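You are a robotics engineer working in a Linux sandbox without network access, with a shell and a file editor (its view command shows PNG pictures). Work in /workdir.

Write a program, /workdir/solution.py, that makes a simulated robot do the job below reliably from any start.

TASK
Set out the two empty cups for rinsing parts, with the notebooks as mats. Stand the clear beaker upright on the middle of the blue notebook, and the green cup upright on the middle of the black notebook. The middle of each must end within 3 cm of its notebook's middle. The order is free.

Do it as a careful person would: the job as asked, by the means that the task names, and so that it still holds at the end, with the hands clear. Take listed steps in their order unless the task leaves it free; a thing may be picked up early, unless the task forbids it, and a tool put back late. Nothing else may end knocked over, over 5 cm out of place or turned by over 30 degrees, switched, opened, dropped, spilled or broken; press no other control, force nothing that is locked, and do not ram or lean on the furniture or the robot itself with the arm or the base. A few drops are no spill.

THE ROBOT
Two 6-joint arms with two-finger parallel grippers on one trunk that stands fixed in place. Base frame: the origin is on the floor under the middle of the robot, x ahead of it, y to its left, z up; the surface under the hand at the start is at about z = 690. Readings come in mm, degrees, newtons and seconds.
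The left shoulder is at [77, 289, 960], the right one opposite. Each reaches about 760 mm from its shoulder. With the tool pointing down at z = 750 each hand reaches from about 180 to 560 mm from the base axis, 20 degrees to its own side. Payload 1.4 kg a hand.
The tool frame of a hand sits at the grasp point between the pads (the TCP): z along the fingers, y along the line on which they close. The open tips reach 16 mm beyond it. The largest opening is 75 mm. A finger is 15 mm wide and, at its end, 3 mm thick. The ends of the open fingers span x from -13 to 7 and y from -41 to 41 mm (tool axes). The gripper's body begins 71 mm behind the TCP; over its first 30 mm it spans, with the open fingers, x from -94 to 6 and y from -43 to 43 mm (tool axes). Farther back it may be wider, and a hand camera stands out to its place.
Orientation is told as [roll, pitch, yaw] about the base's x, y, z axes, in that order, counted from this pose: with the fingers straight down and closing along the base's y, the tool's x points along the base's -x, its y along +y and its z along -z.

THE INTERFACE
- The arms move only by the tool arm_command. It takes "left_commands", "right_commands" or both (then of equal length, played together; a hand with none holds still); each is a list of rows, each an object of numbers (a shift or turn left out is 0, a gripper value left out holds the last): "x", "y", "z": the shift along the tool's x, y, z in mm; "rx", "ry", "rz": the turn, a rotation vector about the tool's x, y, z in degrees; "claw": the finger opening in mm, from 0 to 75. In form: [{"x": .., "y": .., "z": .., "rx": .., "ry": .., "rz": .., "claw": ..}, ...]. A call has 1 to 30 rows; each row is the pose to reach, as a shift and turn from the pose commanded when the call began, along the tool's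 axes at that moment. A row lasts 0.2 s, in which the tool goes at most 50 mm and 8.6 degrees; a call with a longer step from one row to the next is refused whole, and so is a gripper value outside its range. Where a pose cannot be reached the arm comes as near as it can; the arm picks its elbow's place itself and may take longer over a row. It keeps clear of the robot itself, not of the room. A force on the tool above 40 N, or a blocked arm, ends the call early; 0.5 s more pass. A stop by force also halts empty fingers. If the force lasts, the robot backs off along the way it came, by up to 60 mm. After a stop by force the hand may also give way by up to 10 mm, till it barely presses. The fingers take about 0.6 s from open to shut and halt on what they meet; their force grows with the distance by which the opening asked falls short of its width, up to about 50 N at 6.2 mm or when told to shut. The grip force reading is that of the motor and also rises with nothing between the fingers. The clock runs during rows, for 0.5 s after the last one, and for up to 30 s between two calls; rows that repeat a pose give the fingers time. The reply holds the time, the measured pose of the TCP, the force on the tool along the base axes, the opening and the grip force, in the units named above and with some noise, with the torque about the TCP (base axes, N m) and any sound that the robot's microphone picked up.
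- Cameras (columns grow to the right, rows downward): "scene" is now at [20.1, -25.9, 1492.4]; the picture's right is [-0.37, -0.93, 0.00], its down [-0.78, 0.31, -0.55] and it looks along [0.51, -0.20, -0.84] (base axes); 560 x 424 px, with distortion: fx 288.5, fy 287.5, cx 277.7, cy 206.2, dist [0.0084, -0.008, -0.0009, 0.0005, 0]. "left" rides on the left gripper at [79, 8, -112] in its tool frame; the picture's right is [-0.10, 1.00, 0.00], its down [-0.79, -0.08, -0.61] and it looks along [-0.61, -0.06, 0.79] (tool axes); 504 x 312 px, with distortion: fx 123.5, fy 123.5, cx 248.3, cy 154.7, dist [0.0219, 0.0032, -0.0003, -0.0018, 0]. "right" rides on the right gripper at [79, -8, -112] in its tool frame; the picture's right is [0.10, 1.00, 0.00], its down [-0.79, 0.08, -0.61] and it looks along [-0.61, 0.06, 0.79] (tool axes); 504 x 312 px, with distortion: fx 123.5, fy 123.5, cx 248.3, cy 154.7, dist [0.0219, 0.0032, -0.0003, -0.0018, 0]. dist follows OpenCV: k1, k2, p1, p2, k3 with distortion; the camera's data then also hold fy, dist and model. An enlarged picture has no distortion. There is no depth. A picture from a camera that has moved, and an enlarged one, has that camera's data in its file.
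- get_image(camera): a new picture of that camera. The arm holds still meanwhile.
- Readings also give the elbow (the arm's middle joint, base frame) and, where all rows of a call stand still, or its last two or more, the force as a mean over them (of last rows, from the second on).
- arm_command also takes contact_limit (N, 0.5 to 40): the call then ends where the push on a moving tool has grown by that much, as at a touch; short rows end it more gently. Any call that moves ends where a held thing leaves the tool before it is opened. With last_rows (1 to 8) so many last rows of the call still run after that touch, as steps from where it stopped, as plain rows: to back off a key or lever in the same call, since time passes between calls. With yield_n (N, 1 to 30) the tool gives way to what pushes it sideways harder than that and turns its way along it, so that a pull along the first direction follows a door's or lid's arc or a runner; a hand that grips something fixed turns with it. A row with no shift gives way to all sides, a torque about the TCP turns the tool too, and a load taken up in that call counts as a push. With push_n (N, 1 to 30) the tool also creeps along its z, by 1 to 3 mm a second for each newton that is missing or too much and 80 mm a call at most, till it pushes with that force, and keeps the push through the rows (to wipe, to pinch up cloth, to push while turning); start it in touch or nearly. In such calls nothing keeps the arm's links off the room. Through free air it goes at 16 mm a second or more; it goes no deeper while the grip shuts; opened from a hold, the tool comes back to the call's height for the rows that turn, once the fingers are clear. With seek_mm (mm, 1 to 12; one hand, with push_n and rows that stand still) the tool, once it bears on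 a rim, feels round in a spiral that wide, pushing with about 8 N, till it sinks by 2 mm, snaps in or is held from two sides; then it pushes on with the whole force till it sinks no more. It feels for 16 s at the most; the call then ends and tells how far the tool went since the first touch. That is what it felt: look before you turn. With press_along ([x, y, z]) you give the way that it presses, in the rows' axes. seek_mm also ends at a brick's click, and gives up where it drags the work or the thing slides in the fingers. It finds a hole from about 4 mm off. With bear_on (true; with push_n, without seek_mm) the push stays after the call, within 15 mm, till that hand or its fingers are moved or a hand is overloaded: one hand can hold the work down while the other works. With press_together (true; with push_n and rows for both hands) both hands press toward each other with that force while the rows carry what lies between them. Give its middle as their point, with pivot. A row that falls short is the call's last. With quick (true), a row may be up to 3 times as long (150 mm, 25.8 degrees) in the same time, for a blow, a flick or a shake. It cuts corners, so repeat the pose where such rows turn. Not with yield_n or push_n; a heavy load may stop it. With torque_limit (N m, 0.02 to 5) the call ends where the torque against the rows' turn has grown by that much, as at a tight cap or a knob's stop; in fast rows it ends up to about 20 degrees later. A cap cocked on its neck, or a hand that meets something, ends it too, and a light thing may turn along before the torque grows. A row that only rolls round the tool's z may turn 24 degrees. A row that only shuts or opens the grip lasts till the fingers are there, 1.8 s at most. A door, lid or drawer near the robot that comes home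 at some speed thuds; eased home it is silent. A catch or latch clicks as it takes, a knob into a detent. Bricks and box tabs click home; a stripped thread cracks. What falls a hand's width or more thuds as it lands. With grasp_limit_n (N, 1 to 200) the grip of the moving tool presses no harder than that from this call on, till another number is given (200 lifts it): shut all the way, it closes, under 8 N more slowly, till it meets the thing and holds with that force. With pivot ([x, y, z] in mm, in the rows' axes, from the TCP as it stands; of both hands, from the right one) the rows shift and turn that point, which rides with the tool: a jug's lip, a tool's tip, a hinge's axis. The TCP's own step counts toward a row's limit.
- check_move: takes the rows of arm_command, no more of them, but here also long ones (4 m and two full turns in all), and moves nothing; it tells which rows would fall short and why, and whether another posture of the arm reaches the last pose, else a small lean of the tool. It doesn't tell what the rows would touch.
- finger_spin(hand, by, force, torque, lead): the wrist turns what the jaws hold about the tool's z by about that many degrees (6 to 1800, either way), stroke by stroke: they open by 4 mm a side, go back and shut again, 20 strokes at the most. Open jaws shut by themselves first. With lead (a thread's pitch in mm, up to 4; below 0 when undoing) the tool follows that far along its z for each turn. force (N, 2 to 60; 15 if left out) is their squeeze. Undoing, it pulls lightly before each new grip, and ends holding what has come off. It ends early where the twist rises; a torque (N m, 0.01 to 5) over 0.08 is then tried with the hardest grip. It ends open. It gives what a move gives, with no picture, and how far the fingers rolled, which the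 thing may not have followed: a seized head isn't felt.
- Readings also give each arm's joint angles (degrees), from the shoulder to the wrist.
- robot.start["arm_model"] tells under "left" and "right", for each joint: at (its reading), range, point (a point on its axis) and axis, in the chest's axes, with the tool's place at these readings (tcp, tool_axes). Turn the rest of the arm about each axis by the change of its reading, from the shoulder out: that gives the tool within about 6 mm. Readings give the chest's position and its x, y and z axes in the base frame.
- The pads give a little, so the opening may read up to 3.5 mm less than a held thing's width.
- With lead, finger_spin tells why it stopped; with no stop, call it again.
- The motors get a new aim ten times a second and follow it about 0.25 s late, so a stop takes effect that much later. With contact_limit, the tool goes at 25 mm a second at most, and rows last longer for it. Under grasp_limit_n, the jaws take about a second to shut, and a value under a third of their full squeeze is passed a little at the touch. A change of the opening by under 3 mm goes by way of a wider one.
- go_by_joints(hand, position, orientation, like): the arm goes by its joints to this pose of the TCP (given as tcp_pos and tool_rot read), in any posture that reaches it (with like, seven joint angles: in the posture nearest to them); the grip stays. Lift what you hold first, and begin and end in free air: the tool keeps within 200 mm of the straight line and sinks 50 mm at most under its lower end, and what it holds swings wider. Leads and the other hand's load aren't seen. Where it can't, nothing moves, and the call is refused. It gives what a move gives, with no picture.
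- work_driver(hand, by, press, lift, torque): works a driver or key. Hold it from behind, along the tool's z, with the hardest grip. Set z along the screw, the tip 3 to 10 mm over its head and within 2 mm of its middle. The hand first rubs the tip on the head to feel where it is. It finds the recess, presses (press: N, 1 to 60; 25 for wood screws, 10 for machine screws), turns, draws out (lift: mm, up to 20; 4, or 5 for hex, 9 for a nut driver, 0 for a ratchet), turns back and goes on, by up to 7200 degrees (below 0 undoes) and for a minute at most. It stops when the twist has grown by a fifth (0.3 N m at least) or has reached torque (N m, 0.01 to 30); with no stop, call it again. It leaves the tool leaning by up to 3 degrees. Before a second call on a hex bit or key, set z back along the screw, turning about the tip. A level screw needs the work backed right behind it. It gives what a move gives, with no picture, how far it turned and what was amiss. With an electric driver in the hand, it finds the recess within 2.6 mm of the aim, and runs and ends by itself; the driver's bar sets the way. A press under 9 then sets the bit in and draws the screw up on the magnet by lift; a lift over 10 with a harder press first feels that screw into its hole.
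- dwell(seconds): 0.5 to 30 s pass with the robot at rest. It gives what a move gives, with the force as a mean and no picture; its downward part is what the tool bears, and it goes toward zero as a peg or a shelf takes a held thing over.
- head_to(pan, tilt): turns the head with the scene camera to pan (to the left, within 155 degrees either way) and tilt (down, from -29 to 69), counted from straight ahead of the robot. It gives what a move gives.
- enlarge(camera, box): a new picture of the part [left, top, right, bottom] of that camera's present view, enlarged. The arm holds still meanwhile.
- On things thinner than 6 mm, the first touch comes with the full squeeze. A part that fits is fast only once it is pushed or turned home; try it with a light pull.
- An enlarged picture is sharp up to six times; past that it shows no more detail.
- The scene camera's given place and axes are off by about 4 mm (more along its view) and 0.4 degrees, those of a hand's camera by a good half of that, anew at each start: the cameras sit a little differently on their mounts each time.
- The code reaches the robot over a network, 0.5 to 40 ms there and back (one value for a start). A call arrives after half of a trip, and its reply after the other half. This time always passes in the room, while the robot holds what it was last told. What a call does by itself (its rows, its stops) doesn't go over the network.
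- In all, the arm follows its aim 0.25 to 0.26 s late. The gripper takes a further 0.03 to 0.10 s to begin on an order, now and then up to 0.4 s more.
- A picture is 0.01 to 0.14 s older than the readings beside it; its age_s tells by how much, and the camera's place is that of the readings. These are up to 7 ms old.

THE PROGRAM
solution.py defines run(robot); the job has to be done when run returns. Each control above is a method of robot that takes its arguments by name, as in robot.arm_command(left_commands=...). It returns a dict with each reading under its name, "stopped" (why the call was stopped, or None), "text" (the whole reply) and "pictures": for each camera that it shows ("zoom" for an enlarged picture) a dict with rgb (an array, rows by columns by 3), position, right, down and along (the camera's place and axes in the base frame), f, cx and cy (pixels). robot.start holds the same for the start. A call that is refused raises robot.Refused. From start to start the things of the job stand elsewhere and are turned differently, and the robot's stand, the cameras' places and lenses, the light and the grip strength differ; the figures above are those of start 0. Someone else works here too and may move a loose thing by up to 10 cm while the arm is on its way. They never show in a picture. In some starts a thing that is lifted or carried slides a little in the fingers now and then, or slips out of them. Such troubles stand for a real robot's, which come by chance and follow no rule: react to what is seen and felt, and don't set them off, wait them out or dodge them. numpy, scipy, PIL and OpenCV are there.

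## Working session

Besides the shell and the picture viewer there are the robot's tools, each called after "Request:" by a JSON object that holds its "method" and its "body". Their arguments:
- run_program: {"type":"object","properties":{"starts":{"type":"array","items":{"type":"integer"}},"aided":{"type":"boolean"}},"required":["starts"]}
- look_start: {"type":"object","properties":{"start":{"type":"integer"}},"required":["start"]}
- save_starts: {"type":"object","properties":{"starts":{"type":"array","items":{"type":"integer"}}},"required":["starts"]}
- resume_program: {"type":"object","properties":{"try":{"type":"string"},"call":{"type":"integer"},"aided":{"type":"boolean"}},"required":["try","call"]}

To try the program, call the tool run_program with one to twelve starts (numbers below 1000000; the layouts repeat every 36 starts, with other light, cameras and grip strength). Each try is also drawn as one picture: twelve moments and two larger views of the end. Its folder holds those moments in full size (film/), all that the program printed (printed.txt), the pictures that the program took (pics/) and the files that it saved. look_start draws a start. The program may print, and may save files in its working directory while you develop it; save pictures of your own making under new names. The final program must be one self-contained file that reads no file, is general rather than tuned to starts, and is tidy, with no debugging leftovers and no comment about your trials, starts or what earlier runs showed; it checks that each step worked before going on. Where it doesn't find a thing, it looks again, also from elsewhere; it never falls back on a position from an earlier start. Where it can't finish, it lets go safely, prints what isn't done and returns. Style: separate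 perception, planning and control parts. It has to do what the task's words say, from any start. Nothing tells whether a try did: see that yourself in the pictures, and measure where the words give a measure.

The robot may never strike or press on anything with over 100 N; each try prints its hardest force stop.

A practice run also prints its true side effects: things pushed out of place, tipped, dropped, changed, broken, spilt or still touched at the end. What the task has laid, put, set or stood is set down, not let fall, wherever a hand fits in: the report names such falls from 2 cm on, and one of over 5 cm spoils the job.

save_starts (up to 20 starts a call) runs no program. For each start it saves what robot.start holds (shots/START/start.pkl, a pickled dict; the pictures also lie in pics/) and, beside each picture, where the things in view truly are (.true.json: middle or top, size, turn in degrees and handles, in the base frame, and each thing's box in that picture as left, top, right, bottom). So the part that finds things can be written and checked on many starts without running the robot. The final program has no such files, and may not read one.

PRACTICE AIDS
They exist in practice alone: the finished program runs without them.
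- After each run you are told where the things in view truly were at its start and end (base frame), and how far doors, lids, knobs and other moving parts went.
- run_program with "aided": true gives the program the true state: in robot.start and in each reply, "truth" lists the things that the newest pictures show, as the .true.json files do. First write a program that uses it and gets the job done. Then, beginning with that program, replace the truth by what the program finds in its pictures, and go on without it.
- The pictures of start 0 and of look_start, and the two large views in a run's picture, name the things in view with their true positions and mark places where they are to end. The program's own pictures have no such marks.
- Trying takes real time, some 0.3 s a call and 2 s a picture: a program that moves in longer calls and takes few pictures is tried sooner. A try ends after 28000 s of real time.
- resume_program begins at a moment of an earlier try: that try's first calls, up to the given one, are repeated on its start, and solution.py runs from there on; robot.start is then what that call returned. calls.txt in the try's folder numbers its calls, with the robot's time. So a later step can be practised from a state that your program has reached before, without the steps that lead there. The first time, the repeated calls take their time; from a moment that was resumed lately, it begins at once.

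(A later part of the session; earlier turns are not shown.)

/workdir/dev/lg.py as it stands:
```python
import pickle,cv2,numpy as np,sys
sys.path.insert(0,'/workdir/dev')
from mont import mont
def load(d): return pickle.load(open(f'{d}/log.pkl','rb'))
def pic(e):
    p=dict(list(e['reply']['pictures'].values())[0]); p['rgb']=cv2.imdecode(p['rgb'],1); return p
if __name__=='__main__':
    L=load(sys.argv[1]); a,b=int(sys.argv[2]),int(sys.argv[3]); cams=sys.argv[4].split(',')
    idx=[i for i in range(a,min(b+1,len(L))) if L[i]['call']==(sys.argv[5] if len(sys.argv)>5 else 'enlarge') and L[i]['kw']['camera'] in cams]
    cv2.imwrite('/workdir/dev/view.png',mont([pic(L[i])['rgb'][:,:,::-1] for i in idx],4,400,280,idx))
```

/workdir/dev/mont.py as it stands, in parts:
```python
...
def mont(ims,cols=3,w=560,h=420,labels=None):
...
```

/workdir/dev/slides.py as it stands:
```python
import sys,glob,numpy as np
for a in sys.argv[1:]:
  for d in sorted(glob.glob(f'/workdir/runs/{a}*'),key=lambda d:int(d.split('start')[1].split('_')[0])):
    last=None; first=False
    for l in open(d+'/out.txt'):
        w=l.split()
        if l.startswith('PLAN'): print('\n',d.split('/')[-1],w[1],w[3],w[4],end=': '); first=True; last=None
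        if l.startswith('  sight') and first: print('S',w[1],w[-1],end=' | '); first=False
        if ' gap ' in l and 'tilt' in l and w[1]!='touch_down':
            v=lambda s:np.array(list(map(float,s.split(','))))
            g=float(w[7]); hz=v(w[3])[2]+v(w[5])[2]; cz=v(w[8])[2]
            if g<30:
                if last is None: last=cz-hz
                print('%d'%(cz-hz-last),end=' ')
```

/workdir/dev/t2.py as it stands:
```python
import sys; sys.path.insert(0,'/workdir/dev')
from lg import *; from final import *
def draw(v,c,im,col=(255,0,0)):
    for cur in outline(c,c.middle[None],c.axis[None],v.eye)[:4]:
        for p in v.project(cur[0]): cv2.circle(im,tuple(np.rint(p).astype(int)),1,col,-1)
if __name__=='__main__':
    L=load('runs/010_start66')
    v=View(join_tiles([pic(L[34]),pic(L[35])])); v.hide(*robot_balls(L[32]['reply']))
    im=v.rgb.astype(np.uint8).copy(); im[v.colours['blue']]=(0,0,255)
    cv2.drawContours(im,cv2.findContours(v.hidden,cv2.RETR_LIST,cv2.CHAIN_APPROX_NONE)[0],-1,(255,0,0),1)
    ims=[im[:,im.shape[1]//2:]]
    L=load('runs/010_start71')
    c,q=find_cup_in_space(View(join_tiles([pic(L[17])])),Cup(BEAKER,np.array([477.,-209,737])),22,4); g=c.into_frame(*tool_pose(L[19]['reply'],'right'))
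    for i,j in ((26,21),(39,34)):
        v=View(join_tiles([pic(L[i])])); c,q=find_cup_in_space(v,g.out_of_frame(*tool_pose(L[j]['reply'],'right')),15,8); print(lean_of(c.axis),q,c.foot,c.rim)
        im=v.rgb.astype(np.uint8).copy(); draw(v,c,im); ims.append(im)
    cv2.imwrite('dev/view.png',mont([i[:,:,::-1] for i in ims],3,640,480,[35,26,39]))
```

Request:
{"method": "run_program", "body": {"starts": [66,138,174,33,85,95,73,200,201,202,203,204], "aided": true}}

```text
start 66: the program ran to its end; ended at 128 s after 125 calls; force stops 0; side effects: none; picture: runs/013_start66/film.png
truly, at the start (base frame, mm): lab beaker middle [410.0, -176.0, 737.0], turned 137.0 degrees; log book middle [777.0, -338.0, 696.0], turned 173.0 degrees; scrap cup middle [419.0, 38.0, 728.0], turned -78.0 degrees; notebook middle [680.0, -20.0, 696.0], turned 178.0 degrees; rinse bottle cap middle [500.0, -526.0, 819.0], turned -90.0 degrees; rinse bottle middle [500.0, -526.0, 758.0], turned -90.0 degrees
truly, at the end (base frame, mm): lab beaker middle [771.0, -326.0, 750.0], turned 129.0 degrees; log book middle [777.0, -338.0, 696.0], turned 173.0 degrees; scrap cup middle [678.0, -11.0, 741.0], turned -109.0 degrees; notebook middle [680.0, -20.0, 696.0], turned 178.0 degrees; rinse bottle cap middle [500.0, -526.0, 819.0], turned -90.0 degrees; rinse bottle middle [500.0, -526.0, 758.0], turned -90.0 degrees; teaching panel stop button middle [557.0, 620.0, 772.0], slid to 0.0 (shut 0.0, open 5.0); teaching panel middle [497.0, 722.0, 730.0], turned -86.0 degrees
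truly, parts that move: teaching panel stop button slides from 0 (shut) to 5 (open) mm: 0 at the start, 0 to 0 on the way, 0 at the end; spare teaching panel stop button slides from 0 (shut) to 5 (open) mm: 0 at the start, 0 to 0 on the way, 0 at the end

start 138: the program ran to its end; ended at 127 s after 124 calls; force stops 0; side effects: none; picture: runs/013_start138/film.png
truly, at the start (base frame, mm): lab beaker middle [410.0, -176.0, 737.0], turned 137.0 degrees; log book middle [777.0, -338.0, 696.0], turned 173.0 degrees; scrap cup middle [419.0, 38.0, 728.0], turned -78.0 degrees; notebook middle [680.0, -20.0, 696.0], turned 178.0 degrees; rinse bottle cap middle [500.0, -526.0, 819.0], turned -90.0 degrees; rinse bottle middle [500.0, -526.0, 758.0], turned -90.0 degrees
truly, at the end (base frame, mm): lab beaker middle [763.0, -346.0, 750.0], turned 91.0 degrees; log book middle [777.0, -338.0, 696.0], turned 173.0 degrees; scrap cup middle [675.0, -12.0, 741.0], turned -64.0 degrees; notebook middle [680.0, -20.0, 696.0], turned 178.0 degrees; rinse bottle cap middle [500.0, -526.0, 819.0], turned -90.0 degrees; rinse bottle middle [500.0, -526.0, 758.0], turned -90.0 degrees; teaching panel stop button middle [557.0, 620.0, 772.0], slid to 0.0 (shut 0.0, open 5.0); teaching panel middle [497.0, 722.0, 730.0], turned -86.0 degrees
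truly, parts that move: teaching panel stop button slides from 0 (shut) to 5 (open) mm: 0 at the start, 0 to 0 on the way, 0 at the end; spare teaching panel stop button slides from 0 (shut) to 5 (open) mm: 0 at the start, 0 to 0 on the way, 0 at the end

start 174: the program ran to its end; ended at 144 s after 144 calls; force stops 0; side effects: none; picture: runs/013_start174/film.png
truly, at the start (base frame, mm): lab beaker middle [410.0, -176.0, 737.0], turned 137.0 degrees; log book middle [777.0, -338.0, 696.0], turned 173.0 degrees; scrap cup middle [419.0, 38.0, 728.0], turned -78.0 degrees; notebook middle [680.0, -20.0, 696.0], turned 178.0 degrees; rinse bottle cap middle [500.0, -526.0, 819.0], turned -90.0 degrees; rinse bottle middle [500.0, -526.0, 758.0], turned -90.0 degrees
truly, at the end (base frame, mm): lab beaker middle [754.0, -336.0, 750.0], turned 83.0 degrees; log book middle [777.0, -338.0, 696.0], turned 173.0 degrees; scrap cup middle [671.0, -14.0, 741.0], turned -90.0 degrees; notebook middle [680.0, -20.0, 696.0], turned 178.0 degrees; rinse bottle cap middle [500.0, -526.0, 819.0], turned -90.0 degrees; rinse bottle middle [500.0, -526.0, 758.0], turned -90.0 degrees; teaching panel stop button middle [557.0, 620.0, 772.0], slid to 0.0 (shut 0.0, open 5.0); teaching panel middle [497.0, 722.0, 730.0], turned -86.0 degrees
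truly, parts that move: teaching panel stop button slides from 0 (shut) to 5 (open) mm: 0 at the start, 0 to 0 on the way, 0 at the end; spare teaching panel stop button slides from 0 (shut) to 5 (open) mm: 0 at the start, 0 to 0 on the way, 0 at the end

start 33: the program ran to its end; ended at 171 s after 166 calls; force stops 0; side effects: none; picture: runs/013_start33/film.png
truly, at the start (base frame, mm): lab beaker middle [410.0, 51.0, 737.0], turned 164.0 degrees; log book middle [687.0, -110.0, 696.0], turned 91.0 degrees; scrap cup middle [470.0, 275.0, 728.0], turned 128.0 degrees; notebook middle [652.0, 76.0, 696.0], turned 87.0 degrees; rinse bottle cap middle [483.0, -320.0, 819.0], turned -90.0 degrees; rinse bottle middle [483.0, -320.0, 758.0], turned -90.0 degrees
truly, at the end (base frame, mm): lab beaker middle [700.0, -107.0, 750.0], turned 166.0 degrees; log book middle [706.0, -116.0, 696.0], turned 86.0 degrees; scrap cup middle [661.0, 90.0, 741.0], turned 124.0 degrees; notebook middle [657.0, 77.0, 696.0], turned 89.0 degrees; rinse bottle cap middle [483.0, -320.0, 819.0], turned -90.0 degrees; rinse bottle middle [483.0, -320.0, 758.0], turned -90.0 degrees; teaching panel stop button middle [507.0, 720.0, 772.0], slid to 0.0 (shut 0.0, open 5.0); teaching panel middle [447.0, 822.0, 730.0], turned -86.0 degrees
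truly, parts that move: teaching panel stop button slides from 0 (shut) to 5 (open) mm: 0 at the start, 0 to 0 on the way, 0 at the end; spare teaching panel stop button slides from 0 (shut) to 5 (open) mm: 0 at the start, 0 to 0 on the way, 0 at the end

start 85: the program ran to its end; ended at 117 s after 118 calls; force stops 0; side effects: none; picture: runs/013_start85/film.png
truly, at the start (base frame, mm): lab beaker middle [507.0, -185.0, 737.0], turned -21.0 degrees; log book middle [730.0, -249.0, 696.0], turned -36.0 degrees; scrap cup middle [424.0, 85.0, 728.0], turned 117.0 degrees; notebook middle [670.0, 19.0, 696.0], turned 98.0 degrees; rinse bottle cap middle [450.0, -454.0, 819.0], turned -90.0 degrees; rinse bottle middle [450.0, -454.0, 758.0], turned -90.0 degrees
truly, at the end (base frame, mm): lab beaker middle [730.0, -243.0, 750.0], turned -55.0 degrees; log book middle [730.0, -249.0, 696.0], turned -36.0 degrees; scrap cup middle [666.0, 12.0, 741.0], turned 110.0 degrees; notebook middle [670.0, 19.0, 696.0], turned 98.0 degrees; rinse bottle cap middle [450.0, -454.0, 819.0], turned -90.0 degrees; rinse bottle middle [450.0, -454.0, 758.0], turned -90.0 degrees; teaching panel stop button middle [507.0, 620.0, 772.0], slid to 0.0 (shut 0.0, open 5.0); teaching panel middle [447.0, 722.0, 730.0], turned -86.0 degrees
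truly, parts that move: teaching panel stop button slides from 0 (shut) to 5 (open) mm: 0 at the start, 0 to 0 on the way, 0 at the end; spare teaching panel stop button slides from 0 (shut) to 5 (open) mm: 0 at the start, 0 to 0 on the way, 0 at the end

start 95: the program ran to its end; ended at 162 s after 164 calls; force stops 0; side effects: none; picture: runs/013_start95/film.png
truly, at the start (base frame, mm): lab beaker middle [397.0, 80.0, 737.0], turned -40.0 degrees; log book middle [709.0, 134.0, 696.0], turned 48.0 degrees; scrap cup middle [396.0, 217.0, 728.0], turned 120.0 degrees; notebook middle [720.0, 410.0, 696.0], turned 138.0 degrees; rinse bottle cap middle [500.0, -182.0, 819.0], turned -90.0 degrees; rinse bottle middle [500.0, -182.0, 758.0], turned -90.0 degrees
truly, at the end (base frame, mm): lab beaker middle [702.0, 129.0, 750.0], turned -17.0 degrees; log book middle [709.0, 134.0, 696.0], turned 48.0 degrees; scrap cup middle [719.0, 401.0, 741.0], turned 180.0 degrees; notebook middle [720.0, 410.0, 696.0], turned 138.0 degrees; teaching panel stop button middle [557.0, 720.0, 772.0], slid to 0.0 (shut 0.0, open 5.0); rinse bottle cap middle [500.0, -182.0, 819.0], turned -90.0 degrees
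truly, parts that move: teaching panel stop button slides from 0 (shut) to 5 (open) mm: 0 at the start, 0 to 0 on the way, 0 at the end; robot stop box button slides from 0 (shut) to 5 (open) mm: 0 at the start, 0 to 0 on the way, 0 at the end; spare teaching panel stop button slides from 0 (shut) to 5 (open) mm: 0 at the start, 0 to 0 on the way, 0 at the end

start 73: the program ran to its end; ended at 189 s after 174 calls; force stops 0; side effects: none; picture: runs/013_start73/film.png
truly, at the start (base frame, mm): lab beaker middle [400.0, -139.0, 737.0], turned -137.0 degrees; log book middle [718.0, -320.0, 696.0], turned 83.0 degrees; scrap cup middle [408.0, 7.0, 728.0], turned 9.0 degrees; notebook middle [579.0, 4.0, 696.0], turned -20.0 degrees; rinse bottle cap middle [500.0, -542.0, 819.0], turned -90.0 degrees; rinse bottle middle [500.0, -542.0, 758.0], turned -90.0 degrees
truly, at the end (base frame, mm): lab beaker middle [707.0, -318.0, 750.0], turned 117.0 degrees; log book middle [718.0, -320.0, 696.0], turned 83.0 degrees; scrap cup middle [579.0, -5.0, 741.0], turned -6.0 degrees; notebook middle [579.0, 4.0, 696.0], turned -20.0 degrees; rinse bottle cap middle [500.0, -542.0, 819.0], turned -90.0 degrees; rinse bottle middle [500.0, -542.0, 758.0], turned -90.0 degrees; teaching panel stop button middle [557.0, 670.0, 772.0], slid to 0.0 (shut 0.0, open 5.0); teaching panel middle [497.0, 772.0, 730.0], turned -86.0 degrees
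truly, parts that move: teaching panel stop button slides from 0 (shut) to 5 (open) mm: 0 at the start, 0 to 0 on the way, 0 at the end

start 200: the program ran to its end; ended at 113 s after 112 calls; force stops 0; side effects: none; picture: runs/013_start200/film.png
truly, at the start (base frame, mm): lab beaker middle [424.0, -57.0, 737.0], turned -147.0 degrees; log book middle [601.0, -62.0, 696.0], turned -84.0 degrees; scrap cup middle [429.0, 334.0, 728.0], turned -119.0 degrees; notebook middle [684.0, 331.0, 696.0], turned 148.0 degrees; rinse bottle cap middle [450.0, -256.0, 819.0], turned -90.0 degrees; rinse bottle middle [450.0, -256.0, 758.0], turned -90.0 degrees
truly, at the end (base frame, mm): lab beaker middle [600.0, -61.0, 750.0], turned -166.0 degrees; log book middle [601.0, -62.0, 696.0], turned -84.0 degrees; scrap cup middle [683.0, 330.0, 741.0], turned -153.0 degrees; notebook middle [684.0, 331.0, 696.0], turned 148.0 degrees; rinse bottle cap middle [450.0, -256.0, 819.0], turned -90.0 degrees; teaching panel stop button middle [506.0, 670.0, 772.0], slid to 0.0 (shut 0.0, open 5.0); rinse bottle middle [450.0, -256.0, 758.0], turned -90.0 degrees; teaching panel middle [447.0, 772.0, 730.0], turned -86.0 degrees
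truly, parts that move: teaching panel stop button slides from 0 (shut) to 5 (open) mm: 0 at the start, 0 to 0 on the way, 0 at the end; spare teaching panel stop button slides from 0 (shut) to 5 (open) mm: 0 at the start, 0 to 0 on the way, 0 at the end; robot stop box button slides from 0 (shut) to 5 (open) mm: 0 at the start, 0 to 0 on the way, 0 at the end

start 201: the program ran to its end; ended at 133 s after 125 calls; force stops 0; side effects: none; picture: runs/013_start201/film.png
truly, at the start (base frame, mm): lab beaker middle [398.0, -248.0, 737.0], turned -93.0 degrees; log book middle [617.0, -184.0, 696.0], turned -142.0 degrees; scrap cup middle [394.0, 138.0, 728.0], turned 4.0 degrees; notebook middle [594.0, 138.0, 696.0], turned -23.0 degrees; rinse bottle cap middle [419.0, -420.0, 819.0], turned -90.0 degrees; rinse bottle middle [419.0, -420.0, 758.0], turned -90.0 degrees
truly, at the end (base frame, mm): lab beaker middle [608.0, -188.0, 750.0], turned -38.0 degrees; log book middle [617.0, -184.0, 696.0], turned -142.0 degrees; scrap cup middle [595.0, 130.0, 741.0], turned 15.0 degrees; notebook middle [594.0, 138.0, 696.0], turned -23.0 degrees; rinse bottle cap middle [419.0, -420.0, 819.0], turned -90.0 degrees; rinse bottle middle [419.0, -420.0, 758.0], turned -90.0 degrees; teaching panel stop button middle [507.0, 620.0, 772.0], slid to 0.0 (shut 0.0, open 5.0); teaching panel middle [447.0, 722.0, 730.0], turned -86.0 degrees
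truly, parts that move: teaching panel stop button slides from 0 (shut) to 5 (open) mm: 0 at the start, 0 to 0 on the way, 0 at the end; spare teaching panel stop button slides from 0 (shut) to 5 (open) mm: 0 at the start, 0 to 0 on the way, 0 at the end

start 202: the program ran to its end; ended at 129 s after 123 calls; force stops 0; side effects: none; picture: runs/013_start202/film.png
truly, at the start (base frame, mm): lab beaker middle [354.0, -139.0, 737.0], turned -109.0 degrees; log book middle [576.0, -231.0, 696.0], turned 179.0 degrees; scrap cup middle [343.0, 25.0, 728.0], turned -36.0 degrees; notebook middle [636.0, 25.0, 696.0], turned 151.0 degrees; rinse bottle cap middle [400.0, -479.0, 819.0], turned -90.0 degrees; rinse bottle middle [400.0, -479.0, 758.0], turned -90.0 degrees
truly, at the end (base frame, mm): lab beaker middle [568.0, -225.0, 750.0], turned -104.0 degrees; log book middle [576.0, -231.0, 696.0], turned 179.0 degrees; scrap cup middle [643.0, 22.0, 741.0], turned -4.0 degrees; notebook middle [636.0, 25.0, 696.0], turned 151.0 degrees; rinse bottle cap middle [400.0, -479.0, 819.0], turned -90.0 degrees; rinse bottle middle [400.0, -479.0, 758.0], turned -90.0 degrees; teaching panel middle [397.0, 822.0, 730.0], turned -86.0 degrees
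truly, parts that move: teaching panel stop button slides from 0 (shut) to 5 (open) mm: 0 at the start, 0 to 0 on the way, 0 at the end; spare teaching panel stop button slides from 0 (shut) to 5 (open) mm: 0 at the start, 0 to 0 on the way, 0 at the end

start 203: the program ran to its end; ended at 343 s after 371 calls; force stops 0; side effects: scrap cup was dropped, not set down; picture: runs/013_start203/film.png
truly, at the start (base frame, mm): lab beaker middle [397.0, 80.0, 737.0], turned -40.0 degrees; log book middle [709.0, 134.0, 696.0], turned 48.0 degrees; scrap cup middle [396.0, 217.0, 728.0], turned 120.0 degrees; notebook middle [720.0, 410.0, 696.0], turned 138.0 degrees; rinse bottle cap middle [500.0, -182.0, 819.0], turned -90.0 degrees; rinse bottle middle [500.0, -182.0, 758.0], turned -90.0 degrees
truly, at the end (base frame, mm): lab beaker middle [701.0, 130.0, 750.0], turned -12.0 degrees; log book middle [709.0, 134.0, 696.0], turned 48.0 degrees; scrap cup middle [257.0, 624.0, 38.0], turned -137.0 degrees; notebook middle [720.0, 410.0, 696.0], turned 138.0 degrees; teaching panel stop button middle [557.0, 720.0, 772.0], slid to 0.0 (shut 0.0, open 5.0); rinse bottle cap middle [500.0, -182.0, 819.0], turned -90.0 degrees
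truly, parts that move: teaching panel stop button slides from 0 (shut) to 5 (open) mm: 0 at the start, 0 to 0 on the way, 0 at the end; robot stop box button slides from 0 (shut) to 5 (open) mm: 0 at the start, 0 to 0 on the way, 0 at the end; spare teaching panel stop button slides from 0 (shut) to 5 (open) mm: 0 at the start, 0 to 0 on the way, 0 at the end

start 204: the program ran to its end; ended at 120 s after 124 calls; force stops 0; side effects: none; picture: runs/013_start204/film.png
truly, at the start (base frame, mm): lab beaker middle [382.0, 78.0, 737.0], turned -51.0 degrees; log book middle [565.0, -51.0, 696.0], turned 23.0 degrees; scrap cup middle [482.0, 363.0, 728.0], turned 57.0 degrees; notebook middle [676.0, 183.0, 696.0], turned -95.0 degrees; rinse bottle cap middle [450.0, -230.0, 819.0], turned -90.0 degrees; rinse bottle middle [450.0, -230.0, 758.0], turned -90.0 degrees
truly, at the end (base frame, mm): lab beaker middle [566.0, -41.0, 750.0], turned -77.0 degrees; log book middle [565.0, -51.0, 696.0], turned 23.0 degrees; scrap cup middle [684.0, 184.0, 741.0], turned 51.0 degrees; notebook middle [676.0, 183.0, 696.0], turned -95.0 degrees; teaching panel stop button middle [506.0, 670.0, 772.0], slid to 0.0 (shut 0.0, open 5.0); rinse bottle cap middle [450.0, -230.0, 819.0], turned -90.0 degrees; rinse bottle middle [450.0, -230.0, 758.0], turned -90.0 degrees; teaching panel middle [447.0, 772.0, 730.0], turned -86.0 degrees
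truly, parts that move: teaching panel stop button slides from 0 (shut) to 5 (open) mm: 0 at the start, 0 to 0 on the way, 0 at the end; spare teaching panel stop button slides from 0 (shut) to 5 (open) mm: 0 at the start, 0 to 0 on the way, 0 at the end
```

```bash
cd /workdir; python3 dev/summ.py 013; python3 dev/slides.py 013 | grep -E " -([6-9]|[0-9][0-9])( |$)"
```

```text
013_start33 miss 11 14 z 750 741 calls 167 | 9 13
    clear beaker right 48 1 cost 20 : [19 grip g8.4 t1] [20 _hold g7.8 t0] [34 _hold g1.9 t7] [54 touch g1.9 t4]
    clear beaker right 48 1 cost 14 : [75 grip g7.8 t0] [77 rise_ g7.6 t3]
    green cup left 42 1 cost 15 : [122 grip g5.4 t0] [123 _hold g5.7 t1] [129 _hold g5.1 t2]
013_start66 miss 13 9 z 750 741 calls 126 | 11 9
    clear beaker right 54 1 cost 60 : [19 grip g8.6 t0] [32 _hold g7.0 t10]
    green cup right 48 -1 cost 29 : [79 grip g5.5 t0] [81 rise_ g5.9 t2] [87 _watc g3.9 t3] [88 _hold g3.9 t6] [100 _hold g3.5 t11]
013_start73 miss 11 9 z 750 741 calls 175 | 9 10
    green cup left 35 1 cost 8 : <<green cup: it is not where it was seen>>
    clear beaker right 48 1 cost 21 : [32 grip g8.2 t0] [33 _hold g7.9 t1] [39 _hold g4.0 t9]
    clear beaker right 48 1 cost 11 : [91 grip g8.2 t1] [106 touch g7.9 t1]
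    green cup left 35 -1 cost 8 : [134 grip g5.2 t1]
013_start85 miss 6 8 z 750 741 calls 119 | 5 11
    clear beaker right 48 -1 cost 23 : [19 grip g8.0 t0] [20 _hold g8.0 t3]
    green cup left 48 -1 cost 20 : [74 grip g5.6 t0] [87 _hold g5.6 t3]
013_start95 miss 9 9 z 750 741 calls 165 | 11 10
    green cup left 48 1 cost 25 : [19 grip g5.5 t2]
    clear beaker left 48 1 cost 24 : [78 grip g6.9 t1] [86 _watc g1.8 t1] <<clear beaker: it has slid down in the fingers>>
    clear beaker left 48 -1 cost 21 : [123 grip g7.9 t1]
013_start138 miss 16 9 z 750 741 calls 125 | 12 8
    clear beaker right 48 1 cost 53 : [19 grip g7.6 t0] [33 _hold g7.2 t4] [39 _hold g7.2 t7] [57 touch g7.2 t10]
    green cup right 48 1 cost 25 : [78 grip g4.6 t1] [98 _hold g4.6 t5]
013_start174 miss 23 11 z 750 741 calls 145 | 19 Not done: the green cup is not seen upright on the black notebook's middle.
    clear beaker right 48 1 cost 57 : [19 grip g8.3 t0] [20 _hold g7.3 t1] [28 _hold g7.1 t4] [35 _hold g7.0 t7] [41 _hold g7.0 t10]
    green cup right 48 1 cost 26 : [81 grip g5.6 t2] [102 _hold g5.4 t5]
013_start200 miss 1 1 z 750 741 calls 113 | 5 2
    clear beaker right 35 1 cost 8 : [19 grip g7.6 t0]
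    green cup left 35 -1 cost 13 : [66 grip g4.6 t0] [86 _hold g4.6 t3]
013_start201 miss 10 8 z 750 741 calls 126 | 5 10
    clear beaker right 28 -1 cost 7 : <<clear beaker: it is not where it was seen>>
    clear beaker right 35 -1 cost 13 : [32 grip g7.2 t1]
    green cup left 28 1 cost 7 : [86 grip g5.2 t0]
013_start202 miss 10 8 z 750 741 calls 124 | 8 8
    clear beaker right 20 -1 cost 7 : <<clear beaker: it is not where it was seen>>
    clear beaker right 28 -1 cost 7 : [32 grip g6.6 t0] [56 touch g6.2 t2]
    green cup left 42 1 cost 16 : [79 grip g5.4 t1] [86 _hold g5.1 t2]
013_start203 miss 9 510 z 750 38 calls 372 | 10 Not done: the green cup is not seen upright on the black notebook's middle.
    green cup left 48 1 cost 25 : <<green cup: it is not where it was seen>>
    green cup left 48 1 cost 27 : [32 grip g5.7 t1]
    clear beaker left 48 1 cost 24 : [91 grip g7.3 t0]
    green cup left 54 1 cost 39 : [147 grip g5.0 t0] [148 _hold g5.0 t3] [211 _hold g4.6 t1] <<green cup: this grip does not get it to its notebook>>
    green cup left 54 -1 cost 39 : [256 grip g4.6 t1] <<[call 312 arm_command heard: thud ]>>
013_start204 miss 10 8 z 750 741 calls 125 | 5 7
    clear beaker right 28 -1 cost 8 : [20 grip g5.4 t0] [21 _hold g5.4 t3] [34 _hold g5.0 t1] [55 touch g5.4 t0]
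    green cup left 42 1 cost 14 : [77 grip g5.0 t1]
 013_start33 clear right 48: S 1,13,2 0.80 | 0 -2 -2 -2 -1 -26 -26 -25 
 013_start66 clear right 54: S -10,4,1 0.80 | 0 -2 -2 -4 -5 -4 -6 
 013_start66 green right 48: S -9,5,3 0.97 | 0 -1 -2 -6 -7 -6 -7 
 013_start73 clear right 48: S 4,-9,-13 0.86 | 0 -2 -11 -11 -11 -12 -13 
 013_start95 clear left 48: S 3,-12,10 0.77 | 0 -1 0 -20 -20 -21 
 013_start203 green left 54: S -11,-11,27 0.90 | 0 -3 -2 -3 -1 -1 -1 2 4 7 9 7 5 1 -1 -3 -6 0 -1 -2 
```

```bash
cd /workdir; grep -E "survey|PLAN" runs/013_start203/out.txt | cut -c1-120; sed -n '/^survey 1[23]/,$p' runs/013_start203/out.txt | cut -c1-120 | grep -vE "touch_down|survey" | head -24;  echo; grep -E "survey" runs/013_start174/out.txt | cut -c1-120
cat > dev/t3.py <<'E'
import sys; sys.path.insert(0,'/workdir/dev')
from t2 import *
ims=[];lab=[]
for d,a,b in (('runs/013_start203',128,140),('runs/013_start174',116,128)):
    L=load(d)
    for i in range(a,b):
        if L[i]['call']=='enlarge': ims.append(pic(L[i])['rgb'][:,:,::-1]); lab.append(i)
cv2.imwrite('dev/view.png',mont(ims,4,450,380,lab))
E
python3 dev/t3.py
```

```text
survey 11 c:400,87,737/0,0 g:398,224,728/0,0 blue:710,145 black:720,420 bot:500,-170
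PLAN green cup left 48 1 cost 25
survey 24 c:400,87,737/0,0 g:447,190,728/0,0 blue:710,145 black:720,420 bot:500,-170
PLAN green cup left 48 1 cost 27
survey 83 c:400,87,737/0,0 g:733,415,728/0,0 blue:710,145 black:280,562 bot:500,-170
PLAN clear beaker left 48 1 cost 24
survey 138 c:700,138,750/0,0 g:733,415,728/0,0 blue:710,145 black:280,562 bot:500,-170
PLAN green cup left 54 1 cost 39
survey 247 c:700,138,750/0,0 g:741,412,728/0,0 blue:710,145 black:280,562 bot:500,-170
PLAN green cup left 54 -1 cost 39
survey 333 c:700,138,750/0,0 blue:710,145 black:720,420 bot:498,-170
survey 352 c:700,138,750/0,0 blue:708,145 black:720,420 bot:498,-170
survey 371 c:700,138,750/0,0 blue:708,145 black:720,420 bot:498,-170
PLAN green cup left 54 1 cost 39
  sight -11,-11,27 lean -2,0 q 0.90
   142 home_in aim 719,440,827 lag -2,0,-11 gap 50.2 723,403,741 tilt 0
  sight -1,0,2 lean -3,1 q 0.84
   145 home_in aim 719,439,799 lag 2,1,9 gap 50.2 723,403,741 tilt 0
   146 home_in aim 715,438,779 lag 3,2,11 gap 50.2 723,403,741 tilt 0
   147 grip aim 715,438,779 lag 2,2,9 gap 5.0 727,401,741 tilt 0
   148 _hold_at aim 717,440,814 lag -6,-1,-21 gap 5.0 718,399,743 tilt 3
   149 rise_to aim 717,440,821 lag -5,0,-17 gap 5.0 720,400,755 tilt 2
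   150 rise_to aim 717,440,828 lag -6,0,-20 gap 5.0 720,399,758 tilt 2
update 153 c:699,138,751/1,-1 g:733,415,750/0,0 blue:710,145 black:280,562 bot:500,-170
  sight 3,-1,3 lean 2,1 q 0.69
   156 _hold_at aim 625,469,814 lag -2,-2,-12 gap 4.8 634,425,754 tilt 2
   157 rise_to aim 625,469,821 lag -1,0,-11 gap 4.8 635,427,762 tilt 2
update 160 c:700,138,751/1,-1 g:643,445,750/0,0 blue:710,145 black:280,562 bot:500,-170
  sight 1,0,5 lean 2,2 q 0.72
   163 _hold_at aim 538,496,814 lag -3,-4,-8 gap 4.8 549,450,758 tilt 2
update 166 c:699,138,751/1,-1 g:558,472,750/0,0 blue:710,145 black:280,422 bot:500,-170
  sight 1,0,6 lean 2,1 q 0.74
   169 _hold_at aim 452,481,814 lag 0,-2,-8 gap 4.8 461,434,761 tilt 2
update 172 c:699,138,751/1,-1 g:465,456,750/0,0 blue:710,145 black:278,368 bot:500,-170
  sight -1,1,7 lean 1,1 q 0.76
   175 _hold_at aim 366,436,827 lag 1,2,-3 gap 4.8 369,392,781 tilt 3
update 178 c:699,138,751/1,-1 g:371,412,763/0,0 blue:710,145 black:278,382 bot:500,-170

survey 11 c:414,-176,737/0,0 g:423,38,728/0,0 blue:780,-338 black:682,-20 bot:505,-528
survey 73 c:761,-337,750/0,0 g:424,37,728/0,0 blue:780,-338 black:682,-20 bot:505,-528
survey 128 c:761,-337,750/0,0 g:684,-14,733/9,-1 blue:780,-338 black:280,-568 bot:505,-528
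survey 136 c:761,-337,750/0,0 g:684,-14,733/9,-1 blue:780,-338 black:280,-568 bot:505,-528
survey 144 c:761,-336,750/0,0 g:684,-14,732/7,0 blue:780,-338 black:280,-568 bot:505,-528
```

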